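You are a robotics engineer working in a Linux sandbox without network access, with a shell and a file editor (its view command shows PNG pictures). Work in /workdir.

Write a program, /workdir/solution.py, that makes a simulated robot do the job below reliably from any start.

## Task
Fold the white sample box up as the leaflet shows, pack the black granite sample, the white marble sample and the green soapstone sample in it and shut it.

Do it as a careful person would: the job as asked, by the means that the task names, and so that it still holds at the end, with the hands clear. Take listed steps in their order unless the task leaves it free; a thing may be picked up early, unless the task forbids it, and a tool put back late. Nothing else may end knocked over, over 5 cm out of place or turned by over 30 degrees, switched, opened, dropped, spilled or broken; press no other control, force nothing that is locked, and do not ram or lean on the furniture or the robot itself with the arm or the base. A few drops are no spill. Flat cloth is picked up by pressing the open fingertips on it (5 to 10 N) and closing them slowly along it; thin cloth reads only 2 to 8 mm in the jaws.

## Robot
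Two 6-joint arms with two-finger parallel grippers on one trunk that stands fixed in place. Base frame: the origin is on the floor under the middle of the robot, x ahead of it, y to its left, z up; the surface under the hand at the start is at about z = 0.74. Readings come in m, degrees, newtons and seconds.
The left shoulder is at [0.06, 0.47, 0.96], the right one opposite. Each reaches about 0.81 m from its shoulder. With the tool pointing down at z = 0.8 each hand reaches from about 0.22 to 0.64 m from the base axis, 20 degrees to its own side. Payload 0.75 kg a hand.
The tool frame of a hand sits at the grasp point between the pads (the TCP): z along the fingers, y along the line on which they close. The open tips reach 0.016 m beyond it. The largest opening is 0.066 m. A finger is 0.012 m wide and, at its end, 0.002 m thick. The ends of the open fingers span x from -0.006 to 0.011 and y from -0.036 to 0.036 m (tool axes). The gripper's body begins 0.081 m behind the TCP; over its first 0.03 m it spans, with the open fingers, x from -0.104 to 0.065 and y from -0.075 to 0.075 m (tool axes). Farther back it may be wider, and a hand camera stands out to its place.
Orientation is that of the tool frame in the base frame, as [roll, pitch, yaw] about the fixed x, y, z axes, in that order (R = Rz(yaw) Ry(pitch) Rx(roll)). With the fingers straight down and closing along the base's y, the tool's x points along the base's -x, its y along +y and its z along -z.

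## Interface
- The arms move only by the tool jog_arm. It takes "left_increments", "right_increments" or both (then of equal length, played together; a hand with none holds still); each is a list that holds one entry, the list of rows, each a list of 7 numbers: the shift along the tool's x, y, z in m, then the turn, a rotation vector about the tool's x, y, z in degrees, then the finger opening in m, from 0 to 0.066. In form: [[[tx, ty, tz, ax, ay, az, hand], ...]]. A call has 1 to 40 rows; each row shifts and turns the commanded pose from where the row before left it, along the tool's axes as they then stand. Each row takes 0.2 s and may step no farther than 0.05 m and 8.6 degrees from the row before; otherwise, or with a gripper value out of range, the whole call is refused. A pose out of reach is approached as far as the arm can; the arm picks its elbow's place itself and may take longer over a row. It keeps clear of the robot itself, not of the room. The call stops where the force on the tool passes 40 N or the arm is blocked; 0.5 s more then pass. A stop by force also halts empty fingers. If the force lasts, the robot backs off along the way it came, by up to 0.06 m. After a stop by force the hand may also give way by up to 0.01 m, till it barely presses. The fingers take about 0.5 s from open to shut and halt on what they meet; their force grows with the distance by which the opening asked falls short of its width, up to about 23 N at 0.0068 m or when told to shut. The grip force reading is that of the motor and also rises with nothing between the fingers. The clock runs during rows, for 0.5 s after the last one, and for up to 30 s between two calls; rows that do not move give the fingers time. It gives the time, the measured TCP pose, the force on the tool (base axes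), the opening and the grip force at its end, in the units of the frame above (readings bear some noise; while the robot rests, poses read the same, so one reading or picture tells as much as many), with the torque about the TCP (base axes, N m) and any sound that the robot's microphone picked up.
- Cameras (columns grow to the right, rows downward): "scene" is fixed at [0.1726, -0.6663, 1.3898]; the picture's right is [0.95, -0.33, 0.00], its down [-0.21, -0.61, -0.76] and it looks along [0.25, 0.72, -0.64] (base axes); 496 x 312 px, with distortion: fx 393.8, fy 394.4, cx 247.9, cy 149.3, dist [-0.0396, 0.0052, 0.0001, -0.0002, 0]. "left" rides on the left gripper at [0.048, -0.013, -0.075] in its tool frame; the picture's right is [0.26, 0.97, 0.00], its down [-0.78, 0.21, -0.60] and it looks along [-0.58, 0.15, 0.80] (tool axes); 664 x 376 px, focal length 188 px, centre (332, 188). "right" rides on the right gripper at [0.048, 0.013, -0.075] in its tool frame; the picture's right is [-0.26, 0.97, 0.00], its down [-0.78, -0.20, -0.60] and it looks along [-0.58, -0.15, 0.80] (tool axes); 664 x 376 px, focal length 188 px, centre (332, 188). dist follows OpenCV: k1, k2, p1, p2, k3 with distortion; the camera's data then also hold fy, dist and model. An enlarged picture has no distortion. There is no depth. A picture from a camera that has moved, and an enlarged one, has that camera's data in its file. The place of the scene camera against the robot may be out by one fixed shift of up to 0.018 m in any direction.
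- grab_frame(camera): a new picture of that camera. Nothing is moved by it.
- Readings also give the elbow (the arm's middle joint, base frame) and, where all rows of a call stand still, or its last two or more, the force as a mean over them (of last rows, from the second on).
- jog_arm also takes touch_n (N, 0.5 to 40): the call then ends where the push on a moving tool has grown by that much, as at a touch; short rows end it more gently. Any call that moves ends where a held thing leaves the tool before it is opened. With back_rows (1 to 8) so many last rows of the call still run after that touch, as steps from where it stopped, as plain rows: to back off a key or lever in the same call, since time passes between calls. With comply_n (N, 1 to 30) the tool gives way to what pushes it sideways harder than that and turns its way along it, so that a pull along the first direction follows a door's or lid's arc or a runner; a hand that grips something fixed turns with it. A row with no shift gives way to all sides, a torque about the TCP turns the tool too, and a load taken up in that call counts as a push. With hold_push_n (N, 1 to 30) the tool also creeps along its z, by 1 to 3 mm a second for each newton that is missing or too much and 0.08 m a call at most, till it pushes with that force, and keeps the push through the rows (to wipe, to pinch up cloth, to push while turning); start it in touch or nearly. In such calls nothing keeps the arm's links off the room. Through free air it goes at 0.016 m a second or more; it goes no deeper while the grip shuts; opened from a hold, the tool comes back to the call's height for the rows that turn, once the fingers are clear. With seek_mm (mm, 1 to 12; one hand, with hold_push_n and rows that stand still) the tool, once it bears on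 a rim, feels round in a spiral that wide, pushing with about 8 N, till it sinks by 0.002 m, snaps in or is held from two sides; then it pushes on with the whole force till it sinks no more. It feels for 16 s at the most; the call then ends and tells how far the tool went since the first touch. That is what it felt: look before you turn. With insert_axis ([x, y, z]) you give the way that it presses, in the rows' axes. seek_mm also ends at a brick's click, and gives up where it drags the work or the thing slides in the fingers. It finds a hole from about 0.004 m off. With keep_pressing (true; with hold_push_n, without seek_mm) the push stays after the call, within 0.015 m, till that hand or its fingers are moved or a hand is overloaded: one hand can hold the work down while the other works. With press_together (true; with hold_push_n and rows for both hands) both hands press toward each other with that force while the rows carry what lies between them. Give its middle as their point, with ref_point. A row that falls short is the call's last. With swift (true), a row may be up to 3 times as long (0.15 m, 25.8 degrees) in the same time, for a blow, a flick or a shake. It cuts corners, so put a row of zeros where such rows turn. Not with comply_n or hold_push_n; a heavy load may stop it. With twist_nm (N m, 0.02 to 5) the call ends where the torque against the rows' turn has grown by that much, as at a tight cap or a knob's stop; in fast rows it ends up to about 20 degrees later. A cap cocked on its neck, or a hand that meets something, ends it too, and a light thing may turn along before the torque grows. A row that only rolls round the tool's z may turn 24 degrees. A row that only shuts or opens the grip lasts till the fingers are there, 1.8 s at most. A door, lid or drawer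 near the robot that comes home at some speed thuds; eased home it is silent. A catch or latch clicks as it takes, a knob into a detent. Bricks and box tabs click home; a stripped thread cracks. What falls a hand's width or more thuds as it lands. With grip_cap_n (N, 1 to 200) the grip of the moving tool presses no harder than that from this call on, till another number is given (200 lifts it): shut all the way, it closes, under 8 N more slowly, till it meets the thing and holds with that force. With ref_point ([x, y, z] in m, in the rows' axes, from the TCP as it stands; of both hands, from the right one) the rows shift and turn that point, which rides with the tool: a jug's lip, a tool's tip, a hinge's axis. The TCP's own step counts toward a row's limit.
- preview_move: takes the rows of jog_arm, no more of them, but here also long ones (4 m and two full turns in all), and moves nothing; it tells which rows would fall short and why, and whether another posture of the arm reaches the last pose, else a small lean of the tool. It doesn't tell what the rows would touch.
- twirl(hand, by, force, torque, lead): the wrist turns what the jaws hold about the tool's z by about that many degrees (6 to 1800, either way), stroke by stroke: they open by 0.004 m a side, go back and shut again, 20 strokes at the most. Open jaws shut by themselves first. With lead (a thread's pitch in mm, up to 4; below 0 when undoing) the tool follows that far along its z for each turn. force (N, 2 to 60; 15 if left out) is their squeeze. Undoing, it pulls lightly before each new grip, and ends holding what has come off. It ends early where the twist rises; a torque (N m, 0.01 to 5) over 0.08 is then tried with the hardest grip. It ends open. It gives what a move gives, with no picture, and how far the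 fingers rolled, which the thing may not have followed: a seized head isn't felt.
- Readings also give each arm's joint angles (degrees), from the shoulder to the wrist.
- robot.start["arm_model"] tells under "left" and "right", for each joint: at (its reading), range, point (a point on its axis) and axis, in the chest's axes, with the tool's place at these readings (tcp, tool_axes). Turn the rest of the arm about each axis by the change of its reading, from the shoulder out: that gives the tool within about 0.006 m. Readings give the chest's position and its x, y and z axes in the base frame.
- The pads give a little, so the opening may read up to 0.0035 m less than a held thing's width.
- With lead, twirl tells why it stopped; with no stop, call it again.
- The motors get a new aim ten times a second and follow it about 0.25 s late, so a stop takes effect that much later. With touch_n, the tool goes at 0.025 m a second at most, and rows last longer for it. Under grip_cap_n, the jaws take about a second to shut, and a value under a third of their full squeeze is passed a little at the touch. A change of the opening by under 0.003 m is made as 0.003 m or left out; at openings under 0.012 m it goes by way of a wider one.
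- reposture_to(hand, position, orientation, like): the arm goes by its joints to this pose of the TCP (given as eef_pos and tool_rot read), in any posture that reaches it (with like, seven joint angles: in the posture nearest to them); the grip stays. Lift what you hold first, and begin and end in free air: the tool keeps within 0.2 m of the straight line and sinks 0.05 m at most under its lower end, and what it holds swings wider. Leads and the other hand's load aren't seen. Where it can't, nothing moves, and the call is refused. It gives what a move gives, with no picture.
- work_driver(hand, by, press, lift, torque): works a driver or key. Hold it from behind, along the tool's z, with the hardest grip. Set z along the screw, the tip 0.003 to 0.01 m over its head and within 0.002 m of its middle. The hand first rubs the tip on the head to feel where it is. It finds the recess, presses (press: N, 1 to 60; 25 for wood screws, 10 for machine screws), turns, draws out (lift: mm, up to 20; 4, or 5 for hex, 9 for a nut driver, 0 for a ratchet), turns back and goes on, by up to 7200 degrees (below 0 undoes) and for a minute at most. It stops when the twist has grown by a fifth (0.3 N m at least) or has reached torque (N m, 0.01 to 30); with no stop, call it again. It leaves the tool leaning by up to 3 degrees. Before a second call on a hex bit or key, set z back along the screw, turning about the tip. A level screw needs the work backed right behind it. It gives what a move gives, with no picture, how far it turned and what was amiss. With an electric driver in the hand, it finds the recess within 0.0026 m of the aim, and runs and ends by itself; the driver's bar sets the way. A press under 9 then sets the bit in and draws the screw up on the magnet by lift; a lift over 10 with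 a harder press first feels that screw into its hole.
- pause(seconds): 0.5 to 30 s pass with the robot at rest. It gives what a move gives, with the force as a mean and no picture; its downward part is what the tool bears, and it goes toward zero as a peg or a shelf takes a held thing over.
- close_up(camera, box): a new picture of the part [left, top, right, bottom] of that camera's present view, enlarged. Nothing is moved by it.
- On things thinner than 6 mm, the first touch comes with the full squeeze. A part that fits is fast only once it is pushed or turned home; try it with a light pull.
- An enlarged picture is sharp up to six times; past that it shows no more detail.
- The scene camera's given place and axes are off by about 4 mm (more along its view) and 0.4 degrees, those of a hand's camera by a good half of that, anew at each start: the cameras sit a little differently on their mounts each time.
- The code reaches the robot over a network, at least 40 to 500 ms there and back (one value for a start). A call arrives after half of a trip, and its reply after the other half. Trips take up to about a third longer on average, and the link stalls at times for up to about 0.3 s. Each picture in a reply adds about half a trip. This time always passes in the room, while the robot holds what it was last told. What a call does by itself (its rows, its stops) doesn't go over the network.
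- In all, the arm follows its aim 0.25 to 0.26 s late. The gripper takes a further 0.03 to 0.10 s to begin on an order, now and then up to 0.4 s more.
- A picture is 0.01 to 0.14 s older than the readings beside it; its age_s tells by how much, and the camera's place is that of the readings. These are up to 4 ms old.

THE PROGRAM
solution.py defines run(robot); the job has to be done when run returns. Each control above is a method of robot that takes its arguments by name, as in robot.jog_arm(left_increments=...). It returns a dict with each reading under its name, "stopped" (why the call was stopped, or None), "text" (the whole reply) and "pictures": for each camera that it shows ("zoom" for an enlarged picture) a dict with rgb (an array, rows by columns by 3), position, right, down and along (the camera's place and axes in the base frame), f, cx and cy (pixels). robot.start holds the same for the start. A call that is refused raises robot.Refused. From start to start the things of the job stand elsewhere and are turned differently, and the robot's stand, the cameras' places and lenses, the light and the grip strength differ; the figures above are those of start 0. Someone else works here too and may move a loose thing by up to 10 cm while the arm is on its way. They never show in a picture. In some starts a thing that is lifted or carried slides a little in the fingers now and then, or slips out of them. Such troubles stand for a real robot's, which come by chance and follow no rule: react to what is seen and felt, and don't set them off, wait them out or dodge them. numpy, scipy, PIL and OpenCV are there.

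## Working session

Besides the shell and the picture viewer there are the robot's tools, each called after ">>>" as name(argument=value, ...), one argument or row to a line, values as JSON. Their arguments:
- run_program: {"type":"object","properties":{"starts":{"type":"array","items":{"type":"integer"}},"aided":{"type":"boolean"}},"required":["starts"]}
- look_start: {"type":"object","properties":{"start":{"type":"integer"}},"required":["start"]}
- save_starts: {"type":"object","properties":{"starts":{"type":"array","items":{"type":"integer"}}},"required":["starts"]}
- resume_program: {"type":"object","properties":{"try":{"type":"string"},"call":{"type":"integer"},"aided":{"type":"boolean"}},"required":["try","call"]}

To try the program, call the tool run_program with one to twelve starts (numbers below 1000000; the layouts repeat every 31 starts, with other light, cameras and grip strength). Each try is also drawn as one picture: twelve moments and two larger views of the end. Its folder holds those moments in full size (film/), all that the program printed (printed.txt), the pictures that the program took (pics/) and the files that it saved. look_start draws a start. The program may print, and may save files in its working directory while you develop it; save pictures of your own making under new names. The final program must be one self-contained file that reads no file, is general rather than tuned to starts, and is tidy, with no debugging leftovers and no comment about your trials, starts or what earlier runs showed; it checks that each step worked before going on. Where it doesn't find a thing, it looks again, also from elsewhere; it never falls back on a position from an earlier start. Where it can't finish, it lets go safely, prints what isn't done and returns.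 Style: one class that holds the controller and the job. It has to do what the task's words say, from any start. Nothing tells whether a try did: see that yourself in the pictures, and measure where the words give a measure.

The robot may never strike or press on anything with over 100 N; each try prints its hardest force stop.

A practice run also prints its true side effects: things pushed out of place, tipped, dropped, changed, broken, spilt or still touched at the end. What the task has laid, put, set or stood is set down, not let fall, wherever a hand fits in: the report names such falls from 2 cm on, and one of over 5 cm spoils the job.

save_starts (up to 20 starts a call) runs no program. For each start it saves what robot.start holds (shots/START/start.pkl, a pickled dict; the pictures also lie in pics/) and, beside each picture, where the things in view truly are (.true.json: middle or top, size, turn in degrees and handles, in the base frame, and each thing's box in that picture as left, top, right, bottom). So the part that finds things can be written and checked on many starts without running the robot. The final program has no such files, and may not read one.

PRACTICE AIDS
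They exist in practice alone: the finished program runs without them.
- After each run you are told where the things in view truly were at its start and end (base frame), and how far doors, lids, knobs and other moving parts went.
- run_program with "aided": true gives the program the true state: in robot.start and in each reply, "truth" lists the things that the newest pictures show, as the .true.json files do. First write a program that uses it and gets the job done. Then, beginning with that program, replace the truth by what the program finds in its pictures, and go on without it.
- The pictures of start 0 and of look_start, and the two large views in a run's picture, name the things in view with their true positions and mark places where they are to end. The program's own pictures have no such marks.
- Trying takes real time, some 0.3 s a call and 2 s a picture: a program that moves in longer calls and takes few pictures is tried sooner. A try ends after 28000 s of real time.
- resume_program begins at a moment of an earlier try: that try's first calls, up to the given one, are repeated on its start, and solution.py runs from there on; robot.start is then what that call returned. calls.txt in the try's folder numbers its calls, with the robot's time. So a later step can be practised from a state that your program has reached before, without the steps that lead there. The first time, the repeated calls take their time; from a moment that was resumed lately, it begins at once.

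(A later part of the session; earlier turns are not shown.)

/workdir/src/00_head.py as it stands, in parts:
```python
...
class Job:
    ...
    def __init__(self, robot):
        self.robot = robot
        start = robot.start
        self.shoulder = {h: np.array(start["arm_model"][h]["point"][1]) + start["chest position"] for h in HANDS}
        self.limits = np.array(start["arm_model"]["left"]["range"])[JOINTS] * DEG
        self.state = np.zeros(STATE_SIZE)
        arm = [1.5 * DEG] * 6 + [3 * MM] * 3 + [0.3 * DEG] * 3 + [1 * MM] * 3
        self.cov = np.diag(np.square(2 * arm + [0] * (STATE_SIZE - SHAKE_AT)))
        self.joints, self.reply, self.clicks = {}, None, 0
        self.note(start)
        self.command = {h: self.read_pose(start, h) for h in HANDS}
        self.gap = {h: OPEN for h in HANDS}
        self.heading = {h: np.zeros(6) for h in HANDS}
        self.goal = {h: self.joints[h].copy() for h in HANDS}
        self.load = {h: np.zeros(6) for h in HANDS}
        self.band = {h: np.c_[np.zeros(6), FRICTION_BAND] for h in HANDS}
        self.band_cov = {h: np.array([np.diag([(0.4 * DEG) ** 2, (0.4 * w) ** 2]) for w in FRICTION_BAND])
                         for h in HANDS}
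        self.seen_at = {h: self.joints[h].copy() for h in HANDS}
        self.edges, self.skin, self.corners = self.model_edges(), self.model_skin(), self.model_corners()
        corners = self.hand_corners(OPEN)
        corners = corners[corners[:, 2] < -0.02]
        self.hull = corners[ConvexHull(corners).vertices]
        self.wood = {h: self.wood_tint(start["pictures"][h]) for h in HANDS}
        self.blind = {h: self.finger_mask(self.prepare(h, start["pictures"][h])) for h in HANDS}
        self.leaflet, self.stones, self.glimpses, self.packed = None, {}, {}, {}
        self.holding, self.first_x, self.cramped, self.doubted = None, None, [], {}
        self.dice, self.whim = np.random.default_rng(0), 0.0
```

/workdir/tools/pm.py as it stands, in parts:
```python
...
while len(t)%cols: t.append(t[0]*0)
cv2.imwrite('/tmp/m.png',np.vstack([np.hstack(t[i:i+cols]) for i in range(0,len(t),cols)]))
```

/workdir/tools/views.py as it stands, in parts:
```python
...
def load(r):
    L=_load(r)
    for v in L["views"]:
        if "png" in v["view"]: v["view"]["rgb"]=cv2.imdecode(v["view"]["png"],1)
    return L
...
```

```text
truly, at the start (base frame, m): white sample box middle [0.367, 0.036, 0.741], turned -160.0 degrees; black granite sample middle [0.38, 0.289, 0.749], turned 156.0 degrees; white sample box inside top [0.368, 0.035, 0.743], turned -160.0 degrees; white marble sample middle [0.496, 0.389, 0.749], turned -6.0 degrees; green soapstone sample middle [0.407, -0.34, 0.749], turned -49.0 degrees; white sample box right back ear middle [0.274, -0.098, 0.741], turned to 0.0 degrees (shut 90.0, open 0.0); white sample box right lid wing middle [0.315, -0.181, 0.741], turned to 0.0 degrees (shut 90.0, open 0.0); white sample box back wall middle [0.4, -0.052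, 0.741], turned to -0.0 degrees (shut 90.0, open 0.0); white sample box lid middle [0.43, -0.136, 0.741], turned to -0.0 degrees (shut 90.0, open 0.0); white sample box right side middle [0.241, -0.01, 0.741], turned to 0.0 degrees (shut 90.0, open 0.0); white sample box lid flap middle [0.46, -0.215, 0.741], turned to 0.0 degrees (shut 90.0, open 0.0); white sample box left lid wing middle [0.548, -0.096, 0.741], turned to 0.0 degrees (shut 90.0, open 0.0); white sample box left back ear middle [0.525, -0.005, 0.741], turned to 0.0 degrees (shut 90.0, open 0.0); white sample box right front ear middle [0.208, 0.08, 0.741], turned to -0.0 degrees (shut 90.0, open 0.0); white sample box front wall middle [0.334, 0.125, 0.741], turned to -0.0 degrees (shut 90.0, open 0.0); white sample box inner wall middle [0.317, 0.173, 0.741], turned to 0.0 degrees (shut 90.0, open 0.0)
truly, at the end (base frame, m): white sample box inside top [0.399, 0.054, 0.743], turned -173.0 degrees; white sample box wall top middle [0.391, 0.124, 0.786], turned to 91.4 degrees (shut 90.0, open 0.0); white sample box front wall middle [0.39, 0.127, 0.764], turned to 89.3 degrees (shut 90.0, open 0.0); white sample box inner wall middle [0.391, 0.12, 0.764], turned to 87.7 degrees (shut 90.0, open 0.0); white sample box lid flap middle [0.391, 0.116, 0.762], turned to 86.0 degrees (shut 90.0, open 0.0); white sample box lid middle [0.399, 0.05, 0.783], turned to 93.9 degrees (shut 90.0, open 0.0); white sample box right side middle [0.287, 0.043, 0.764], turned to 89.5 degrees (shut 90.0, open 0.0); white sample box right lid wing middle [0.296, 0.04, 0.766], turned to 100.4 degrees (shut 90.0, open 0.0); white sample box left side middle [0.509, 0.068, 0.764], turned to 89.5 degrees (shut 90.0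, open 0.0); white sample box back wall middle [0.407, -0.016, 0.764], turned to 88.9 degrees (shut 90.0, open 0.0); leaflet middle [0.692, -0.095, 0.873], turned -100.0 degrees
truly, parts that move: white sample box right back ear turns from 90 (shut) to 0 (open) degrees: 0 at the start, -40.6 to 172 on the way, 94.3 at the end; white sample box right lid wing turns from 90 (shut) to 0 (open) degrees: 0 at the start, 0 to 172 on the way, 100.4 at the end; white sample box back wall turns from 90 (shut) to 0 (open) degrees: -0 at the start, -0.5 to 90.7 on the way, 88.9 at the end; white sample box lid turns from 90 (shut) to 0 (open) degrees: -0 at the start, -1.7 to 93.9 on the way, 93.9 at the end; white sample box right side turns from 90 (shut) to 0 (open) degrees: 0 at the start, 0 to 149 on the way, 89.5 at the end; white sample box lid flap turns from 90 (shut) to 0 (open) degrees: 0 at the start, 0 to 131.3 on the way, 86 at the end; white sample box left lid wing turns from 90 (shut) to 0 (open) degrees: 0 at the start, 0 to 172 on the way, 100.1 at the end; white sample box left back ear turns from 90 (shut) to 0 (open) degrees: 0 at the start, -77.4 to 172 on the way, 89.5 at the end
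The box is folded, packed and shut.

start 303: the program ran to its end; ended at 1108 s after 457 calls; force stops 1, the hardest at 40 N; side effects: none; picture: runs/075_start303/film.png
truly, at the start (base frame, m): white sample box middle [0.364, 0.029, 0.741], turned 175.0 degrees; black granite sample middle [0.51, 0.432, 0.749], turned 108.0 degrees; white sample box inside top [0.364, 0.028, 0.743], turned 175.0 degrees; white marble sample middle [0.31, 0.36, 0.749], turned -32.0 degrees; green soapstone sample middle [0.312, -0.338, 0.749], turned -59.0 degrees; white sample box back wall middle [0.356, -0.064, 0.741], turned to -0.0 degrees (shut 90.0, open 0.0); white sample box lid middle [0.348, -0.153, 0.741], turned to -0.0 degrees (shut 90.0, open 0.0); white sample box right back ear middle [0.222, -0.052, 0.741], turned to 0.0 degrees (shut 90.0, open 0.0); white sample box right lid wing middle [0.224, -0.145, 0.741], turned to 0.0 degrees (shut 90.0, open 0.0); white sample box lid flap middle [0.34, -0.237, 0.741], turned to 0.0 degrees (shut 90.0, open 0.0); white sample box left back ear middle [0.489, -0.076, 0.741], turned to 0.0 degrees (shut 90.0, open 0.0); white sample box left lid wing middle [0.471, -0.167, 0.741], turned to 0.0 degrees (shut 90.0, open 0.0); white sample box right side middle [0.23, 0.042, 0.741], turned to 0.0 degrees (shut 90.0, open 0.0); white sample box left side middle [0.498, 0.017, 0.741], turned to 0.0 degrees (shut 90.0, open 0.0); white sample box inner wall middle [0.377, 0.174, 0.741], turned to 0.0 degrees (shut 90.0, open 0.0); white sample box front wall middle [0.373, 0.123, 0.741], turned to -0.0 degrees (shut 90.0, open 0.0)
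truly, at the end (base frame, m): white sample box inside top [0.399, 0.048, 0.743], turned 180.0 degrees; white sample box wall top middle [0.399, 0.118, 0.787], turned to 89.3 degrees (shut 90.0, open 0.0); white sample box front wall middle [0.399, 0.121, 0.764], turned to 89.3 degrees (shut 90.0, open 0.0); white sample box inner wall middle [0.399, 0.114, 0.765], turned to 89.8 degrees (shut 90.0, open 0.0); white sample box lid middle [0.399, 0.042, 0.787], turned to 92.4 degrees (shut 90.0, open 0.0); white sample box right lid wing middle [0.295, 0.046, 0.77], turned to 99.4 degrees (shut 90.0, open 0.0); white sample box right side middle [0.287, 0.05, 0.764], turned to 89.6 degrees (shut 90.0, open 0.0); white sample box back wall middle [0.399, -0.023, 0.764], turned to 87.3 degrees (shut 90.0, open 0.0); white sample box left side middle [0.51, 0.049, 0.764], turned to 89.5 degrees (shut 90.0, open 0.0)
truly, parts that move: white sample box back wall turns from 90 (shut) to 0 (open) degrees: -0 at the start, -0.4 to 90.7 on the way, 87.3 at the end; white sample box lid turns from 90 (shut) to 0 (open) degrees: -0 at the start, -1.5 to 92.6 on the way, 92.4 at the end; white sample box right back ear turns from 90 (shut) to 0 (open) degrees: 0 at the start, -78.9 to 172 on the way, 90.8 at the end; white sample box right lid wing turns from 90 (shut) to 0 (open) degrees: 0 at the start, 0 to 172 on the way, 99.4 at the end; white sample box lid flap turns from 90 (shut) to 0 (open) degrees: 0 at the start, 0 to 128 on the way, 87.1 at the end; white sample box left back ear turns from 90 (shut) to 0 (open) degrees: 0 at the start, -77.1 to 172 on the way, 90.7 at the end; white sample box left lid wing turns from 90 (shut) to 0 (open) degrees: 0 at the start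, 0 to 172 on the way, 100.3 at the end; white sample box right side turns from 90 (shut) to 0 (open) degrees: 0 at the start, 0 to 161.3 on the way, 89.6 at the end
The box is folded, packed and shut.

start 304: the program ran to its end; ended at 1224 s after 484 calls; force stops 2, the hardest at 40 N; side effects: none; picture: runs/075_start304/film.png
truly, at the start (base frame, m): white sample box middle [0.363, 0.059, 0.741], turned -148.0 degrees; black granite sample middle [0.333, 0.413, 0.749], turned -127.0 degrees; white sample box inside top [0.363, 0.057, 0.743], turned -148.0 degrees; white marble sample middle [0.454, 0.331, 0.749], turned -11.0 degrees; green soapstone sample middle [0.3, -0.342, 0.749], turned 180.0 degrees; white sample box back wall middle [0.412, -0.022, 0.741], turned to -0.0 degrees (shut 90.0, open 0.0); white sample box right back ear middle [0.297, -0.091, 0.741], turned to 0.0 degrees (shut 90.0, open 0.0); white sample box right side middle [0.248, -0.011, 0.741], turned to 0.0 degrees (shut 90.0, open 0.0); white sample box lid middle [0.458, -0.097, 0.741], turned to -0.0 degrees (shut 90.0, open 0.0); white sample box right lid wing middle [0.354, -0.165, 0.741], turned to 0.0 degrees (shut 90.0, open 0.0); white sample box front wall middle [0.313, 0.139, 0.741], turned to -0.0 degrees (shut 90.0, open 0.0); white sample box right front ear middle [0.198, 0.071, 0.741], turned to -0.0 degrees (shut 90.0, open 0.0); white sample box left back ear middle [0.526, 0.049, 0.741], turned to 0.0 degrees (shut 90.0, open 0.0); white sample box lid flap middle [0.503, -0.17, 0.741], turned to 0.0 degrees (shut 90.0, open 0.0); white sample box wall top middle [0.3, 0.161, 0.741], turned to -0.0 degrees (shut 90.0, open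 0.0); white sample box left side middle [0.477, 0.129, 0.741], turned to 0.0 degrees (shut 90.0, open 0.0)
truly, at the end (base frame, m): white sample box inside top [0.4, 0.047, 0.743], turned -173.0 degrees; white sample box wall top middle [0.392, 0.117, 0.787], turned to 89.6 degrees (shut 90.0, open 0.0); white sample box front wall middle [0.391, 0.12, 0.764], turned to 89.3 degrees (shut 90.0, open 0.0); white sample box lid flap middle [0.392, 0.108, 0.768], turned to 87.0 degrees (shut 90.0, open 0.0); white sample box lid middle [0.4, 0.041, 0.787], turned to 92.6 degrees (shut 90.0, open 0.0); white sample box right side middle [0.289, 0.035, 0.764], turned to 89.6 degrees (shut 90.0, open 0.0); white sample box back wall middle [0.408, -0.024, 0.764], turned to 87.4 degrees (shut 90.0, open 0.0); white sample box left side middle [0.51, 0.062, 0.764], turned to 89.6 degrees (shut 90.0, open 0.0)
truly, parts that move: white sample box back wall turns from 90 (shut) to 0 (open) degrees: -0 at the start, -0.3 to 90.7 on the way, 87.4 at the end; white sample box right back ear turns from 90 (shut) to 0 (open) degrees: 0 at the start, -42.1 to 172 on the way, 94.7 at the end; white sample box right side turns from 90 (shut) to 0 (open) degrees: 0 at the start, 0 to 149.7 on the way, 89.6 at the end; white sample box lid turns from 90 (shut) to 0 (open) degrees: -0 at the start, -1.5 to 92.7 on the way, 92.6 at the end; white sample box right lid wing turns from 90 (shut) to 0 (open) degrees: 0 at the start, 0 to 172 on the way, 100.3 at the end; white sample box front wall turns from 90 (shut) to 0 (open) degrees: -0 at the start, -0.1 to 91.9 on the way, 89.3 at the end; white sample box right front ear turns from 90 (shut) to 0 (open) degrees: -0 at the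 start, -42.2 to 171 on the way, 89.6 at the end; white sample box left back ear turns from 90 (shut) to 0 (open) degrees: 0 at the start, -78.3 to 172 on the way, 90.9 at the end
The box is folded, packed and shut.

start 305: the program ran to its end; ended at 1273 s after 468 calls; force stops 0; side effects: none; picture: runs/075_start305/film.png
truly, at the start (base frame, m): white sample box middle [0.445, 0.015, 0.741], turned 162.0 degrees; black granite sample middle [0.326, 0.271, 0.749], turned -24.0 degrees; white sample box inside top [0.444, 0.013, 0.743], turned 162.0 degrees; white marble sample middle [0.517, 0.353, 0.749], turned 175.0 degrees; green soapstone sample middle [0.361, -0.307, 0.749], turned -71.0 degrees; white sample box right back ear middle [0.288, -0.032, 0.741], turned to 0.0 degrees (shut 90.0, open 0.0); white sample box back wall middle [0.415, -0.074, 0.741], turned to -0.0 degrees (shut 90.0, open 0.0); white sample box right lid wing middle [0.268, -0.122, 0.741], turned to 0.0 degrees (shut 90.0, open 0.0); white sample box lid middle [0.387, -0.159, 0.741], turned to -0.0 degrees (shut 90.0, open 0.0); white sample box right side middle [0.317, 0.057, 0.741], turned to 0.0 degrees (shut 90.0, open 0.0); white sample box lid flap middle [0.36, -0.239, 0.741], turned to 0.0 degrees (shut 90.0, open 0.0); white sample box right front ear middle [0.348, 0.149, 0.741], turned to -0.0 degrees (shut 90.0, open 0.0); white sample box left back ear middle [0.542, -0.116, 0.741], turned to 0.0 degrees (shut 90.0, open 0.0); white sample box front wall middle [0.475, 0.104, 0.741], turned to -0.0 degrees (shut 90.0, open 0.0); white sample box left lid wing middle [0.504, -0.201, 0.741], turned to 0.0 degrees (shut 90.0, open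 0.0); white sample box inner wall middle [0.491, 0.153, 0.741], turned to 0.0 degrees (shut 90.0, open 0.0)
truly, at the end (base frame, m): white sample box inside top [0.399, 0.051, 0.743], turned 180.0 degrees; white sample box wall top middle [0.4, 0.121, 0.787], turned to 89.5 degrees (shut 90.0, open 0.0); white sample box front wall middle [0.4, 0.124, 0.764], turned to 89.3 degrees (shut 90.0, open 0.0); white sample box inner wall middle [0.4, 0.117, 0.765], turned to 89.6 degrees (shut 90.0, open 0.0); white sample box right side middle [0.288, 0.053, 0.764], turned to 89.5 degrees (shut 90.0, open 0.0); white sample box right lid wing middle [0.295, 0.049, 0.767], turned to 100.2 degrees (shut 90.0, open 0.0); white sample box lid middle [0.399, 0.046, 0.784], turned to 94.2 degrees (shut 90.0, open 0.0); white sample box back wall middle [0.399, -0.02, 0.764], turned to 88.3 degrees (shut 90.0, open 0.0); white sample box left side middle [0.511, 0.051, 0.764], turned to 89.5 degrees (shut 90.0, open 0.0)
truly, parts that move: white sample box right back ear turns from 90 (shut) to 0 (open) degrees: 0 at the start, -78.6 to 172 on the way, 89.4 at the end; white sample box back wall turns from 90 (shut) to 0 (open) degrees: -0 at the start, -0.6 to 90.7 on the way, 88.3 at the end; white sample box right lid wing turns from 90 (shut) to 0 (open) degrees: 0 at the start, 0 to 172 on the way, 100.2 at the end; white sample box lid turns from 90 (shut) to 0 (open) degrees: -0 at the start, -1.5 to 94.2 on the way, 94.2 at the end; white sample box right side turns from 90 (shut) to 0 (open) degrees: 0 at the start, 0 to 160.8 on the way, 89.5 at the end; white sample box lid flap turns from 90 (shut) to 0 (open) degrees: 0 at the start, 0 to 120.5 on the way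, 85.6 at the end; white sample box right front ear turns from 90 (shut) to 0 (open) degrees: -0 at the start, -78.6 to 168.8 on the way, 89.6 at the end; white sample box left back ear turns from 90 (shut) to 0 (open) degrees: 0 at the start, -76.2 to 172 on the way, 89.4 at the end
The box is folded, packed and shut.

start 307: the program ran to its end; ended at 1196 s after 467 calls; force stops 0; side effects: none; picture: runs/075_start307/film.png
truly, at the start (base frame, m): white sample box middle [0.41, 0.053, 0.741], turned 164.0 degrees; black granite sample middle [0.391, 0.321, 0.749], turned -93.0 degrees; white sample box inside top [0.41, 0.051, 0.743], turned 164.0 degrees; white marble sample middle [0.498, 0.381, 0.749], turned -33.0 degrees; green soapstone sample middle [0.378, -0.28, 0.749], turned 163.0 degrees; white sample box back wall middle [0.384, -0.038, 0.741], turned to -0.0 degrees (shut 90.0, open 0.0); white sample box lid middle [0.359, -0.123, 0.741], turned to -0.0 degrees (shut 90.0, open 0.0); white sample box right back ear middle [0.256, 0.0, 0.741], turned to 0.0 degrees (shut 90.0, open 0.0); white sample box right lid wing middle [0.239, -0.091, 0.741], turned to 0.0 degrees (shut 90.0, open 0.0); white sample box lid flap middle [0.336, -0.205, 0.741], turned to 0.0 degrees (shut 90.0, open 0.0); white sample box right side middle [0.281, 0.09, 0.741], turned to 0.0 degrees (shut 90.0, open 0.0); white sample box left lid wing middle [0.477, -0.161, 0.741], turned to 0.0 degrees (shut 90.0, open 0.0); white sample box left back ear middle [0.513, -0.075, 0.741], turned to 0.0 degrees (shut 90.0, open 0.0); white sample box left side middle [0.539, 0.015, 0.741], turned to 0.0 degrees (shut 90.0, open 0.0); white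 sample box front wall middle [0.437, 0.143, 0.741], turned to -0.0 degrees (shut 90.0, open 0.0); white sample box right front ear middle [0.309, 0.183, 0.741], turned to -0.0 degrees (shut 90.0, open 0.0)
truly, at the end (base frame, m): white sample box inside top [0.402, 0.047, 0.743], turned -151.0 degrees; white sample box wall top middle [0.368, 0.109, 0.787], turned to 89.6 degrees (shut 90.0, open 0.0); white sample box front wall middle [0.367, 0.112, 0.764], turned to 89.3 degrees (shut 90.0, open 0.0); white sample box inner wall middle [0.37, 0.106, 0.765], turned to 89.5 degrees (shut 90.0, open 0.0); white sample box lid flap middle [0.372, 0.102, 0.766], turned to 86.3 degrees (shut 90.0, open 0.0); white sample box lid middle [0.405, 0.043, 0.786], turned to 93.3 degrees (shut 90.0, open 0.0); white sample box right back ear middle [0.358, -0.052, 0.764], turned to 91.1 degrees (shut 90.0, open 0.0); white sample box left side middle [0.499, 0.103, 0.764], turned to 89.6 degrees (shut 90.0, open 0.0); white sample box right lid wing middle [0.312, -0.005, 0.769], turned to 100.2 degrees (shut 90.0, open 0.0); white sample box right side middle [0.303, -0.005, 0.764], turned to 89.7 degrees (shut 90.0, open 0.0); white sample box back wall middle [0.436, -0.015, 0.764], turned to 87.4 degrees (shut 90.0, open 0.0)
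truly, parts that move: white sample box back wall turns from 90 (shut) to 0 (open) degrees: -0 at the start, -0.6 to 90.8 on the way, 87.4 at the end; white sample box lid turns from 90 (shut) to 0 (open) degrees: -0 at the start, -1.9 to 93.3 on the way, 93.3 at the end; white sample box right back ear turns from 90 (shut) to 0 (open) degrees: 0 at the start, -78.6 to 172 on the way, 91.1 at the end; white sample box right lid wing turns from 90 (shut) to 0 (open) degrees: 0 at the start, 0 to 172 on the way, 100.2 at the end; white sample box lid flap turns from 90 (shut) to 0 (open) degrees: 0 at the start, 0 to 135 on the way, 86.3 at the end; white sample box right side turns from 90 (shut) to 0 (open) degrees: 0 at the start, 0 to 160.8 on the way, 89.7 at the end; white sample box left lid wing turns from 90 (shut) to 0 (open) degrees: 0 at the start, 0 to 172 on the way, 100.6 at the end; white sample box left back ear turns from 90 (shut) to 0 (open) degrees: 0 at the start, -77.7 to 172 on the way, 90.7 at the end
The box is folded, packed and shut.

start 308: the program ran to its end; ended at 1262 s after 486 calls; force stops 3, the hardest at 40 N; side effects: none; picture: runs/075_start308/film.png
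truly, at the start (base frame, m): white sample box middle [0.468, 0.083, 0.741], turned 179.0 degrees; black granite sample middle [0.573, 0.327, 0.749], turned -72.0 degrees; white sample box inside top [0.468, 0.081, 0.743], turned 179.0 degrees; white marble sample middle [0.449, 0.303, 0.749], turned -132.0 degrees; green soapstone sample middle [0.413, -0.293, 0.749], turned -92.0 degrees; white sample box right lid wing middle [0.341, -0.101, 0.741], turned to 0.0 degrees (shut 90.0, open 0.0); white sample box right back ear middle [0.332, -0.008, 0.741], turned to 0.0 degrees (shut 90.0, open 0.0); white sample box right front ear middle [0.336, 0.182, 0.741], turned to -0.0 degrees (shut 90.0, open 0.0); white sample box lid middle [0.464, -0.1, 0.741], turned to -0.0 degrees (shut 90.0, open 0.0); white sample box inner wall middle [0.471, 0.228, 0.741], turned to 0.0 degrees (shut 90.0, open 0.0); white sample box back wall middle [0.466, -0.011, 0.741], turned to -0.0 degrees (shut 90.0, open 0.0); white sample box wall top middle [0.47, 0.203, 0.741], turned to -0.0 degrees (shut 90.0, open 0.0); white sample box right side middle [0.334, 0.085, 0.741], turned to 0.0 degrees (shut 90.0, open 0.0); white sample box front wall middle [0.47, 0.177, 0.741], turned to -0.0 degrees (shut 90.0, open 0.0); white sample box lid flap middle [0.463, -0.185, 0.741], turned to 0.0 degrees (shut 90.0, open 0.0); white sample box left lid wing middle [0.588, -0.106, 0.741], turned to 0.0 degrees (shut 90.0, open 0.0)
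truly, at the end (base frame, m): white sample box inside top [0.396, 0.049, 0.743], turned 180.0 degrees; white sample box wall top middle [0.397, 0.12, 0.787], turned to 89.5 degrees (shut 90.0, open 0.0); white sample box front wall middle [0.397, 0.123, 0.764], turned to 89.3 degrees (shut 90.0, open 0.0); white sample box inner wall middle [0.397, 0.116, 0.765], turned to 89.6 degrees (shut 90.0, open 0.0); white sample box lid flap middle [0.397, 0.111, 0.768], turned to 86.9 degrees (shut 90.0, open 0.0); white sample box right side middle [0.285, 0.052, 0.764], turned to 89.5 degrees (shut 90.0, open 0.0); white sample box lid middle [0.396, 0.044, 0.786], turned to 92.6 degrees (shut 90.0, open 0.0); white sample box back wall middle [0.396, -0.021, 0.764], turned to 87.3 degrees (shut 90.0, open 0.0); white sample box left side middle [0.508, 0.05, 0.764], turned to 89.5 degrees (shut 90.0, open 0.0)
truly, parts that move: white sample box right lid wing turns from 90 (shut) to 0 (open) degrees: 0 at the start, 0 to 172 on the way, 100.3 at the end; white sample box right back ear turns from 90 (shut) to 0 (open) degrees: 0 at the start, -34.9 to 172 on the way, 90.6 at the end; white sample box right front ear turns from 90 (shut) to 0 (open) degrees: -0 at the start, -34.9 to 169.8 on the way, 89.6 at the end; white sample box lid turns from 90 (shut) to 0 (open) degrees: -0 at the start, -1.7 to 92.7 on the way, 92.6 at the end; white sample box inner wall turns from 90 (shut) to 0 (open) degrees: 0 at the start, 0 to 110 on the way, 89.6 at the end; white sample box back wall turns from 90 (shut) to 0 (open) degrees: -0 at the start, -0.6 to 90.7 on the way, 87.3 at the end; white sample box wall top turns from 90 (shut) to 0 (open) degrees: -0 at the start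, -0 to 96.9 on the way, 89.5 at the end; white sample box right side turns from 90 (shut) to 0 (open) degrees: 0 at the start, 0 to 147.1 on the way, 89.5 at the end
The box is folded, packed and shut.
```

```bash
cd /workdir; cat > tools/corner_view.py <<'E'
"""corner_view.py RUN start:x,y,yaw ...: per try, the late pictures that best show the left front corner and the packed tray."""
import sys,glob,cv2,json,itertools,numpy as np
tiles=[]
for a in sys.argv[2:]:
    s,p=a.split(':'); x,y,yaw=map(float,p.split(',')); c,n=np.cos(np.radians(yaw)),np.sin(np.radians(yaw))
    W=lambda P:np.array(P,float)/1e3@np.array([[c,n,0],[-n,c,0],[0,0,1]])+(x/1e3,y/1e3,.74)
    ps=sorted(glob.glob(f'runs/{int(sys.argv[1]):03d}_start{s}/pics/*.png'))
    def proj(f,P):
        j=json.load(open(f[:-4]+'.json')); L=(P-j['position'])@np.array([j['right'],j['down'],j['along']]).T
        return L[:,:2]/np.maximum(L[:,2:],1e-3)*j['f']+(j['cx'],j['cy']),np.array(j['position'])
    def merit(f,P,dark):
        im=cv2.imread(f); px,eye=proj(f,P); ok=(px[:,0]>4)&(px[:,0]<660)&(px[:,1]>4)&(px[:,1]<372); q=px[ok].astype(int)
        return (im[q[:,1],q[:,0]].max(1)>dark).sum()*(eye[2]>.88)-np.linalg.norm(eye-P.mean(0))*3
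    ear=W(list(itertools.product((-165,-145,-125,-110),(-120,-95,-70),(5,40))))
    tray=W(list(itertools.product((-90,-31,31,90),(-50,0,50),(10,))))
    for P,cands,r in ((ear,ps[-15:],.07),(tray,ps[-7:-2],.13)):
        f=max(cands,key=lambda f:merit(f,P,75)); px,eye=proj(f,P.mean(0)[None]); R=188*r/np.linalg.norm(eye-P.mean(0))*1.5
        k=105/R; im=cv2.warpAffine(cv2.imread(f),np.array([[k,0,110-k*px[0,0]],[0,k,100-k*px[0,1]]]),(220,200))
        cv2.putText(im,s+' '+f.split('/')[-1][:3],(4,14),0,.5,(0,255,255),1); tiles.append(im)
while len(tiles)%6: tiles.append(tiles[0]*0)
cv2.imwrite('/tmp/m.png',np.vstack([np.hstack(tiles[i:i+6]) for i in range(0,len(tiles),6)]))
E
python3 tools/corner_view.py 75 286:408,45,-173 293:404,50,-146 296:399,60,179 298:403,51,-173 299:405,48,179 301:442,51,180 302:399,54,-173 303:399,48,180 304:400,47,-173 305:399,51,180 307:402,47,-151 308:396,49,180
```

```text
(no output)
```

View /tmp/m.png

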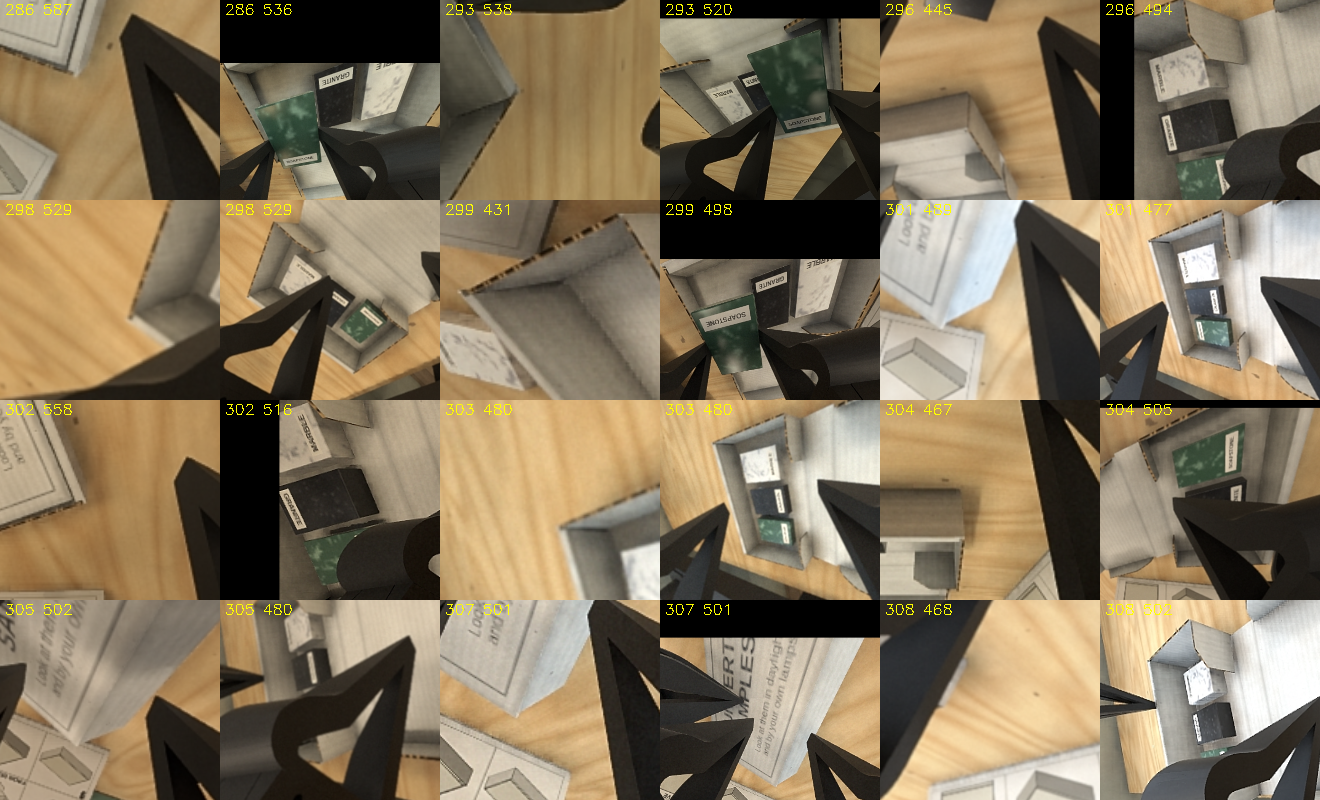

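```bash
cd /workdir; python3 - <<'E'
import glob,cv2,numpy as np
rows=[]
for s in (304,305,307):
    ps=sorted(glob.glob(f'runs/075_start{s}/pics/*.png')); t=[]
    for b in (4,5,6):
        im=cv2.resize(cv2.imread(ps[-b]),(400,226),interpolation=cv2.INTER_AREA); cv2.putText(im,f'{s} '+ps[-b].split('/')[-1],(4,14),0,.45,(0,255,255),1); t.append(im)
    rows.append(np.hstack(t))
cv2.imwrite('/tmp/m.png',np.vstack(rows))
E
cmp solution.py tools/final_075.py && cmp solution.py runs/075_start308/solution.py && echo "solution.py is the tried version"
```

```text
solution.py is the tried version
```

View /tmp/m.png

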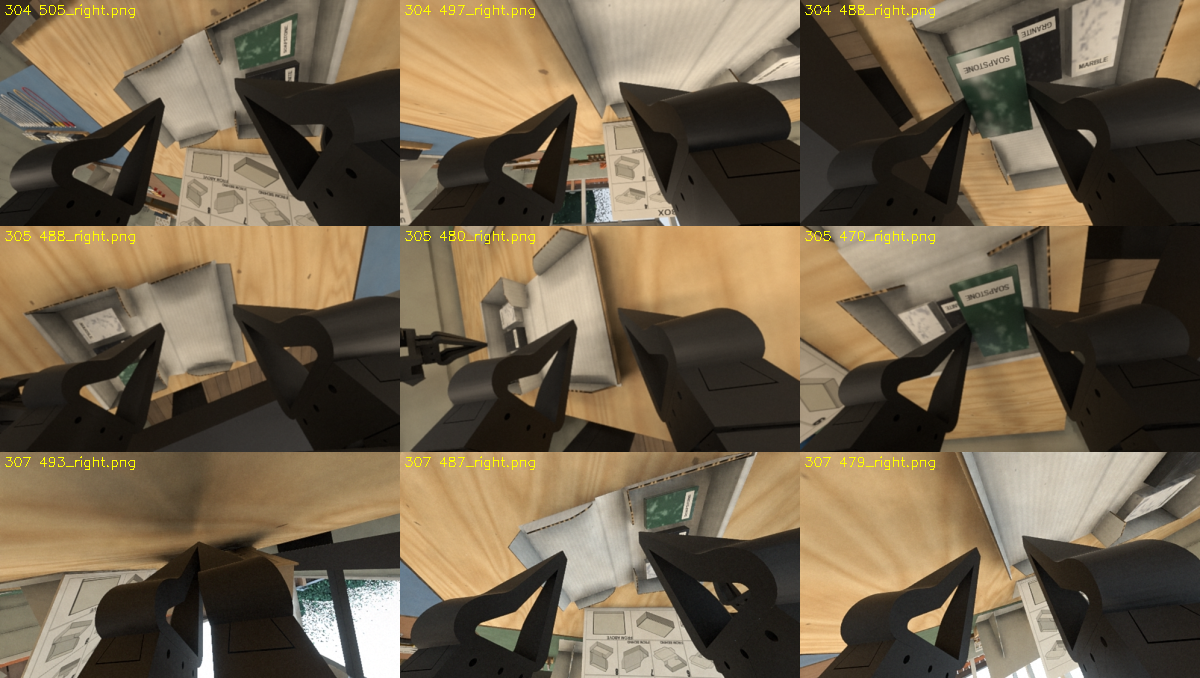

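>>> run_program(
  starts=[312,313,340],
  aided=false,
)

```text
start 312: the program ran to its end; ended at 1381 s after 572 calls; force stops 2, the hardest at 40 N; side effects: none; picture: runs/076_start312/film.png
truly, at the start (base frame, m): white sample box middle [0.309, -0.001, 0.741], turned 21.0 degrees; black granite sample middle [0.498, 0.301, 0.749], turned 74.0 degrees; white sample box inside top [0.308, 0.001, 0.743], turned 21.0 degrees; white marble sample middle [0.339, 0.364, 0.749], turned -108.0 degrees; green soapstone sample middle [0.312, -0.402, 0.749], turned -26.0 degrees; white sample box wall top middle [0.352, -0.113, 0.741], turned to -0.0 degrees (shut 90.0, open 0.0); white sample box inner wall middle [0.362, -0.136, 0.741], turned to -0.0 degrees (shut 90.0, open 0.0); white sample box front wall middle [0.343, -0.088, 0.741], turned to -0.0 degrees (shut 90.0, open 0.0); white sample box left front ear middle [0.219, -0.14, 0.741], turned to -0.0 degrees (shut 90.0, open 0.0); white sample box right front ear middle [0.469, -0.042, 0.741], turned to -0.0 degrees (shut 90.0, open 0.0); white sample box left side middle [0.184, -0.05, 0.741], turned to 0.0 degrees (shut 90.0, open 0.0); white sample box lid middle [0.242, 0.17, 0.741], turned to -0.0 degrees (shut 90.0, open 0.0); white sample box right lid wing middle [0.356, 0.218, 0.741], turned to 0.0 degrees (shut 90.0, open 0.0); white sample box back wall middle [0.274, 0.087, 0.741], turned to -0.0 degrees (shut 90.0, open 0.0); white sample box right back ear middle [0.399, 0.135, 0.741], turned to 0.0 degrees (shut 90.0, open 0.0); white sample box right side middle [0.434, 0.048, 0.741], turned to 0.0 degrees (shut 90.0, open 0.0)
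truly, at the end (base frame, m): white sample box inside top [0.341, 0.006, 0.743], turned -21.0 degrees; white sample box wall top middle [0.316, -0.059, 0.787], turned to 88.2 degrees (shut 90.0, open 0.0); white sample box front wall middle [0.315, -0.062, 0.764], turned to 89.3 degrees (shut 90.0, open 0.0); white sample box back wall middle [0.366, 0.072, 0.764], turned to 89.1 degrees (shut 90.0, open 0.0); white sample box lid flap middle [0.319, -0.052, 0.762], turned to 86.2 degrees (shut 90.0, open 0.0); white sample box left side middle [0.236, 0.044, 0.764], turned to 89.5 degrees (shut 90.0, open 0.0); white sample box lid middle [0.343, 0.01, 0.783], turned to 93.8 degrees (shut 90.0, open 0.0); white sample box right side middle [0.445, -0.035, 0.764], turned to 89.5 degrees (shut 90.0, open 0.0); leaflet middle [0.711, 0.144, 0.873], turned -92.0 degrees
truly, parts that move: white sample box wall top turns from 90 (shut) to 0 (open) degrees: -0 at the start, -0 to 96.8 on the way, 88.2 at the end; white sample box inner wall turns from 90 (shut) to 0 (open) degrees: -0 at the start, -0 to 110.6 on the way, 90.9 at the end; white sample box front wall turns from 90 (shut) to 0 (open) degrees: -0 at the start, -0.1 to 93.7 on the way, 89.3 at the end; white sample box left front ear turns from 90 (shut) to 0 (open) degrees: -0 at the start, -41.9 to 170.5 on the way, 89.6 at the end; white sample box right front ear turns from 90 (shut) to 0 (open) degrees: -0 at the start, -77 to 160.8 on the way, 89.6 at the end; white sample box left side turns from 90 (shut) to 0 (open) degrees: 0 at the start, 0 to 150.2 on the way, 89.5 at the end; white sample box lid turns from 90 (shut) to 0 (open) degrees: -0 at the start, -1.6 to 93.8 on the way, 93.8 at the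 end; white sample box right lid wing turns from 90 (shut) to 0 (open) degrees: 0 at the start, 0 to 172 on the way, 100 at the end
The box is folded, packed and shut.

start 313: the program ran to its end; ended at 1101 s after 468 calls; force stops 0; side effects: none; picture: runs/076_start313/film.png
truly, at the start (base frame, m): white sample box middle [0.405, 0.0, 0.741], turned -9.0 degrees; black granite sample middle [0.312, 0.329, 0.749], turned -43.0 degrees; white sample box inside top [0.405, 0.001, 0.743], turned -9.0 degrees; white marble sample middle [0.494, 0.339, 0.749], turned -98.0 degrees; green soapstone sample middle [0.366, -0.353, 0.749], turned -104.0 degrees; white sample box front wall middle [0.39, -0.093, 0.741], turned to -0.0 degrees (shut 90.0, open 0.0); white sample box wall top middle [0.386, -0.119, 0.741], turned to -0.0 degrees (shut 90.0, open 0.0); white sample box inner wall middle [0.382, -0.144, 0.741], turned to 0.0 degrees (shut 90.0, open 0.0); white sample box left front ear middle [0.257, -0.074, 0.741], turned to -0.0 degrees (shut 90.0, open 0.0); white sample box left side middle [0.272, 0.021, 0.741], turned to 0.0 degrees (shut 90.0, open 0.0); white sample box right front ear middle [0.522, -0.117, 0.741], turned to -0.0 degrees (shut 90.0, open 0.0); white sample box left lid wing middle [0.312, 0.203, 0.741], turned to 0.0 degrees (shut 90.0, open 0.0); white sample box back wall middle [0.42, 0.093, 0.741], turned to -0.0 degrees (shut 90.0, open 0.0); white sample box left back ear middle [0.288, 0.113, 0.741], turned to 0.0 degrees (shut 90.0, open 0.0); white sample box lid middle [0.434, 0.181, 0.741], turned to 0.0 degrees (shut 90.0, open 0.0); white sample box right side middle [0.537, -0.022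, 0.741], turned to 0.0 degrees (shut 90.0, open 0.0)
truly, at the end (base frame, m): white sample box inside top [0.401, -0.003, 0.743], turned 13.0 degrees; white sample box wall top middle [0.417, -0.071, 0.787], turned to 89.9 degrees (shut 90.0, open 0.0); white sample box front wall middle [0.418, -0.074, 0.764], turned to 89.3 degrees (shut 90.0, open 0.0); white sample box lid flap middle [0.415, -0.063, 0.765], turned to 85.8 degrees (shut 90.0, open 0.0); white sample box left side middle [0.293, -0.03, 0.764], turned to 89.8 degrees (shut 90.0, open 0.0); white sample box left lid wing middle [0.299, -0.024, 0.768], turned to 99.0 degrees (shut 90.0, open 0.0); white sample box lid middle [0.4, 0.002, 0.785], turned to 93.9 degrees (shut 90.0, open 0.0); white sample box right side middle [0.51, 0.021, 0.764], turned to 89.8 degrees (shut 90.0, open 0.0); leaflet middle [0.698, 0.13, 0.873], turned -97.0 degrees
truly, parts that move: white sample box front wall turns from 90 (shut) to 0 (open) degrees: -0 at the start, -0.1 to 91.9 on the way, 89.3 at the end; white sample box wall top turns from 90 (shut) to 0 (open) degrees: -0 at the start, -0 to 96.4 on the way, 89.9 at the end; white sample box inner wall turns from 90 (shut) to 0 (open) degrees: 0 at the start, -0.1 to 110.4 on the way, 89.2 at the end; white sample box left front ear turns from 90 (shut) to 0 (open) degrees: -0 at the start, -77.9 to 171.9 on the way, 89.6 at the end; white sample box left side turns from 90 (shut) to 0 (open) degrees: 0 at the start, 0 to 160.6 on the way, 89.8 at the end; white sample box right front ear turns from 90 (shut) to 0 (open) degrees: -0 at the start, -76.9 to 161.4 on the way, 89.6 at the end; white sample box left lid wing turns from 90 (shut) to 0 (open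) degrees: 0 at the start, 0 to 172 on the way, 99 at the end; white sample box back wall turns from 90 (shut) to 0 (open) degrees: -0 at the start, -0.7 to 90.8 on the way, 87.5 at the end
The box is folded, packed and shut.

start 340: the program ran to its end; ended at 1158 s after 496 calls; force stops 1, the hardest at 40 N; side effects: none; picture: runs/076_start340/film.png
truly, at the start (base frame, m): white sample box middle [0.351, -0.037, 0.741], turned 29.0 degrees; black granite sample middle [0.375, 0.397, 0.749], turned -90.0 degrees; white sample box inside top [0.35, -0.036, 0.743], turned 29.0 degrees; white marble sample middle [0.437, 0.307, 0.749], turned -132.0 degrees; green soapstone sample middle [0.362, -0.36, 0.749], turned -14.0 degrees; white sample box front wall middle [0.397, -0.119, 0.741], turned to -0.0 degrees (shut 90.0, open 0.0); white sample box wall top middle [0.41, -0.142, 0.741], turned to -0.0 degrees (shut 90.0, open 0.0); white sample box left side middle [0.234, -0.103, 0.741], turned to 0.0 degrees (shut 90.0, open 0.0); white sample box right lid wing middle [0.368, 0.186, 0.741], turned to 0.0 degrees (shut 90.0, open 0.0); white sample box inner wall middle [0.422, -0.164, 0.741], turned to 0.0 degrees (shut 90.0, open 0.0); white sample box back wall middle [0.305, 0.045, 0.741], turned to -0.0 degrees (shut 90.0, open 0.0); white sample box left front ear middle [0.282, -0.187, 0.741], turned to -0.0 degrees (shut 90.0, open 0.0); white sample box right back ear middle [0.422, 0.11, 0.741], turned to 0.0 degrees (shut 90.0, open 0.0); white sample box right side middle [0.468, 0.029, 0.741], turned to 0.0 degrees (shut 90.0, open 0.0); white sample box left back ear middle [0.188, -0.021, 0.741], turned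 to 0.0 degrees (shut 90.0, open 0.0); white sample box right front ear middle [0.515, -0.056, 0.741], turned to -0.0 degrees (shut 90.0, open 0.0)
truly, at the end (base frame, m): white sample box inside top [0.362, -0.003, 0.743], turned 14.0 degrees; white sample box wall top middle [0.378, -0.071, 0.787], turned to 89.2 degrees (shut 90.0, open 0.0); white sample box back wall middle [0.345, 0.066, 0.764], turned to 87.4 degrees (shut 90.0, open 0.0); white sample box front wall middle [0.379, -0.074, 0.764], turned to 89.3 degrees (shut 90.0, open 0.0); white sample box inner wall middle [0.378, -0.067, 0.765], turned to 89.9 degrees (shut 90.0, open 0.0); white sample box lid flap middle [0.376, -0.063, 0.766], turned to 86.1 degrees (shut 90.0, open 0.0); white sample box left side middle [0.254, -0.031, 0.764], turned to 89.6 degrees (shut 90.0, open 0.0); white sample box lid middle [0.36, 0.003, 0.785], turned to 93.5 degrees (shut 90.0, open 0.0); white sample box right side middle [0.471, 0.022, 0.764], turned to 89.5 degrees (shut 90.0, open 0.0)
truly, parts that move: white sample box front wall turns from 90 (shut) to 0 (open) degrees: -0 at the start, -0.1 to 91.4 on the way, 89.3 at the end; white sample box wall top turns from 90 (shut) to 0 (open) degrees: -0 at the start, -0.1 to 96.6 on the way, 89.2 at the end; white sample box left side turns from 90 (shut) to 0 (open) degrees: 0 at the start, 0 to 153.6 on the way, 89.6 at the end; white sample box right lid wing turns from 90 (shut) to 0 (open) degrees: 0 at the start, 0 to 172 on the way, 99.5 at the end; white sample box inner wall turns from 90 (shut) to 0 (open) degrees: 0 at the start, -0.1 to 110.6 on the way, 89.9 at the end; white sample box back wall turns from 90 (shut) to 0 (open) degrees: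 -0 at the start, -0.2 to 90.6 on the way, 87.4 at the end; white sample box left front ear turns from 90 (shut) to 0 (open) degrees: -0 at the start, -58.9 to 171.5 on the way, 89.6 at the end; white sample box right back ear turns from 90 (shut) to 0 (open) degrees: 0 at the start, -78.2 to 172 on the way, 90.7 at the end
The box is folded, packed and shut.
```

```bash
cd /workdir; python3 - <<'E'
import glob,cv2,numpy as np
rows=[]
for s in (312,313,340):
    ps=sorted(glob.glob(f'runs/076_start{s}/pics/*.png')); t=[]
    for b in (6,4,1):
        im=cv2.resize(cv2.imread(ps[-b]),(400,226),interpolation=cv2.INTER_AREA); cv2.putText(im,f'{s} '+ps[-b].split('/')[-1],(4,14),0,.45,(0,255,255),1); t.append(im)
    rows.append(np.hstack(t))
cv2.imwrite('/tmp/m.png',np.vstack(rows))
E
cmp solution.py runs/076_start340/solution.py && echo "solution.py is the tried version"
```

```text
solution.py is the tried version
```

View /tmp/m.png

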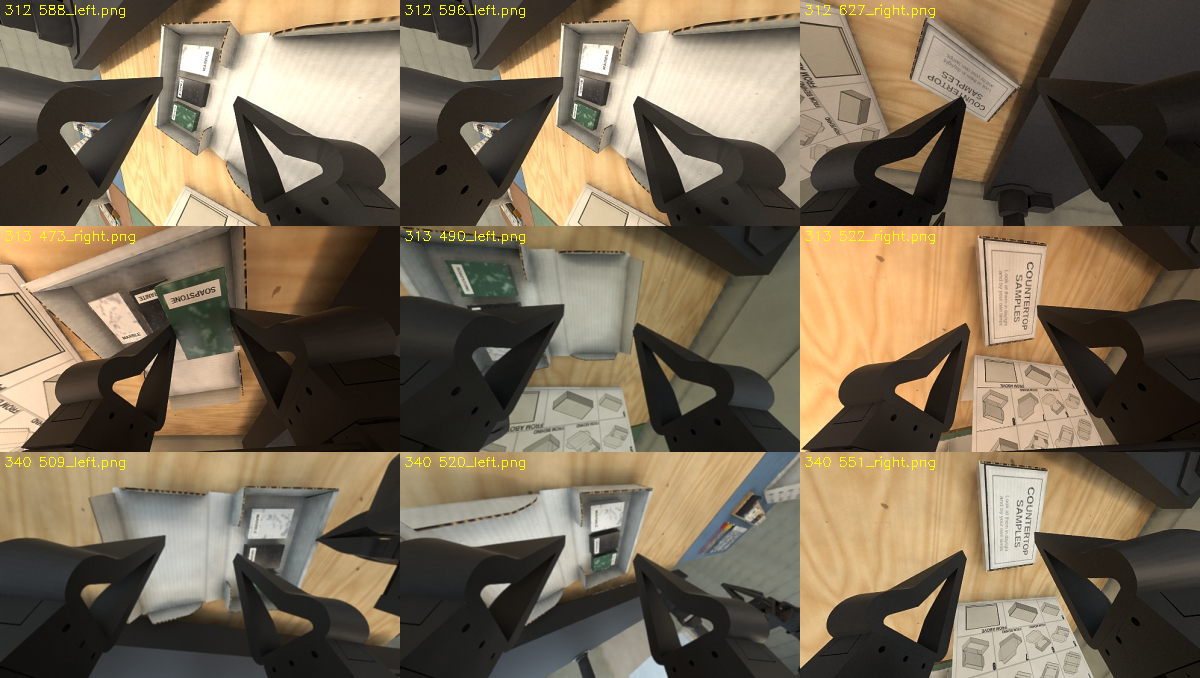

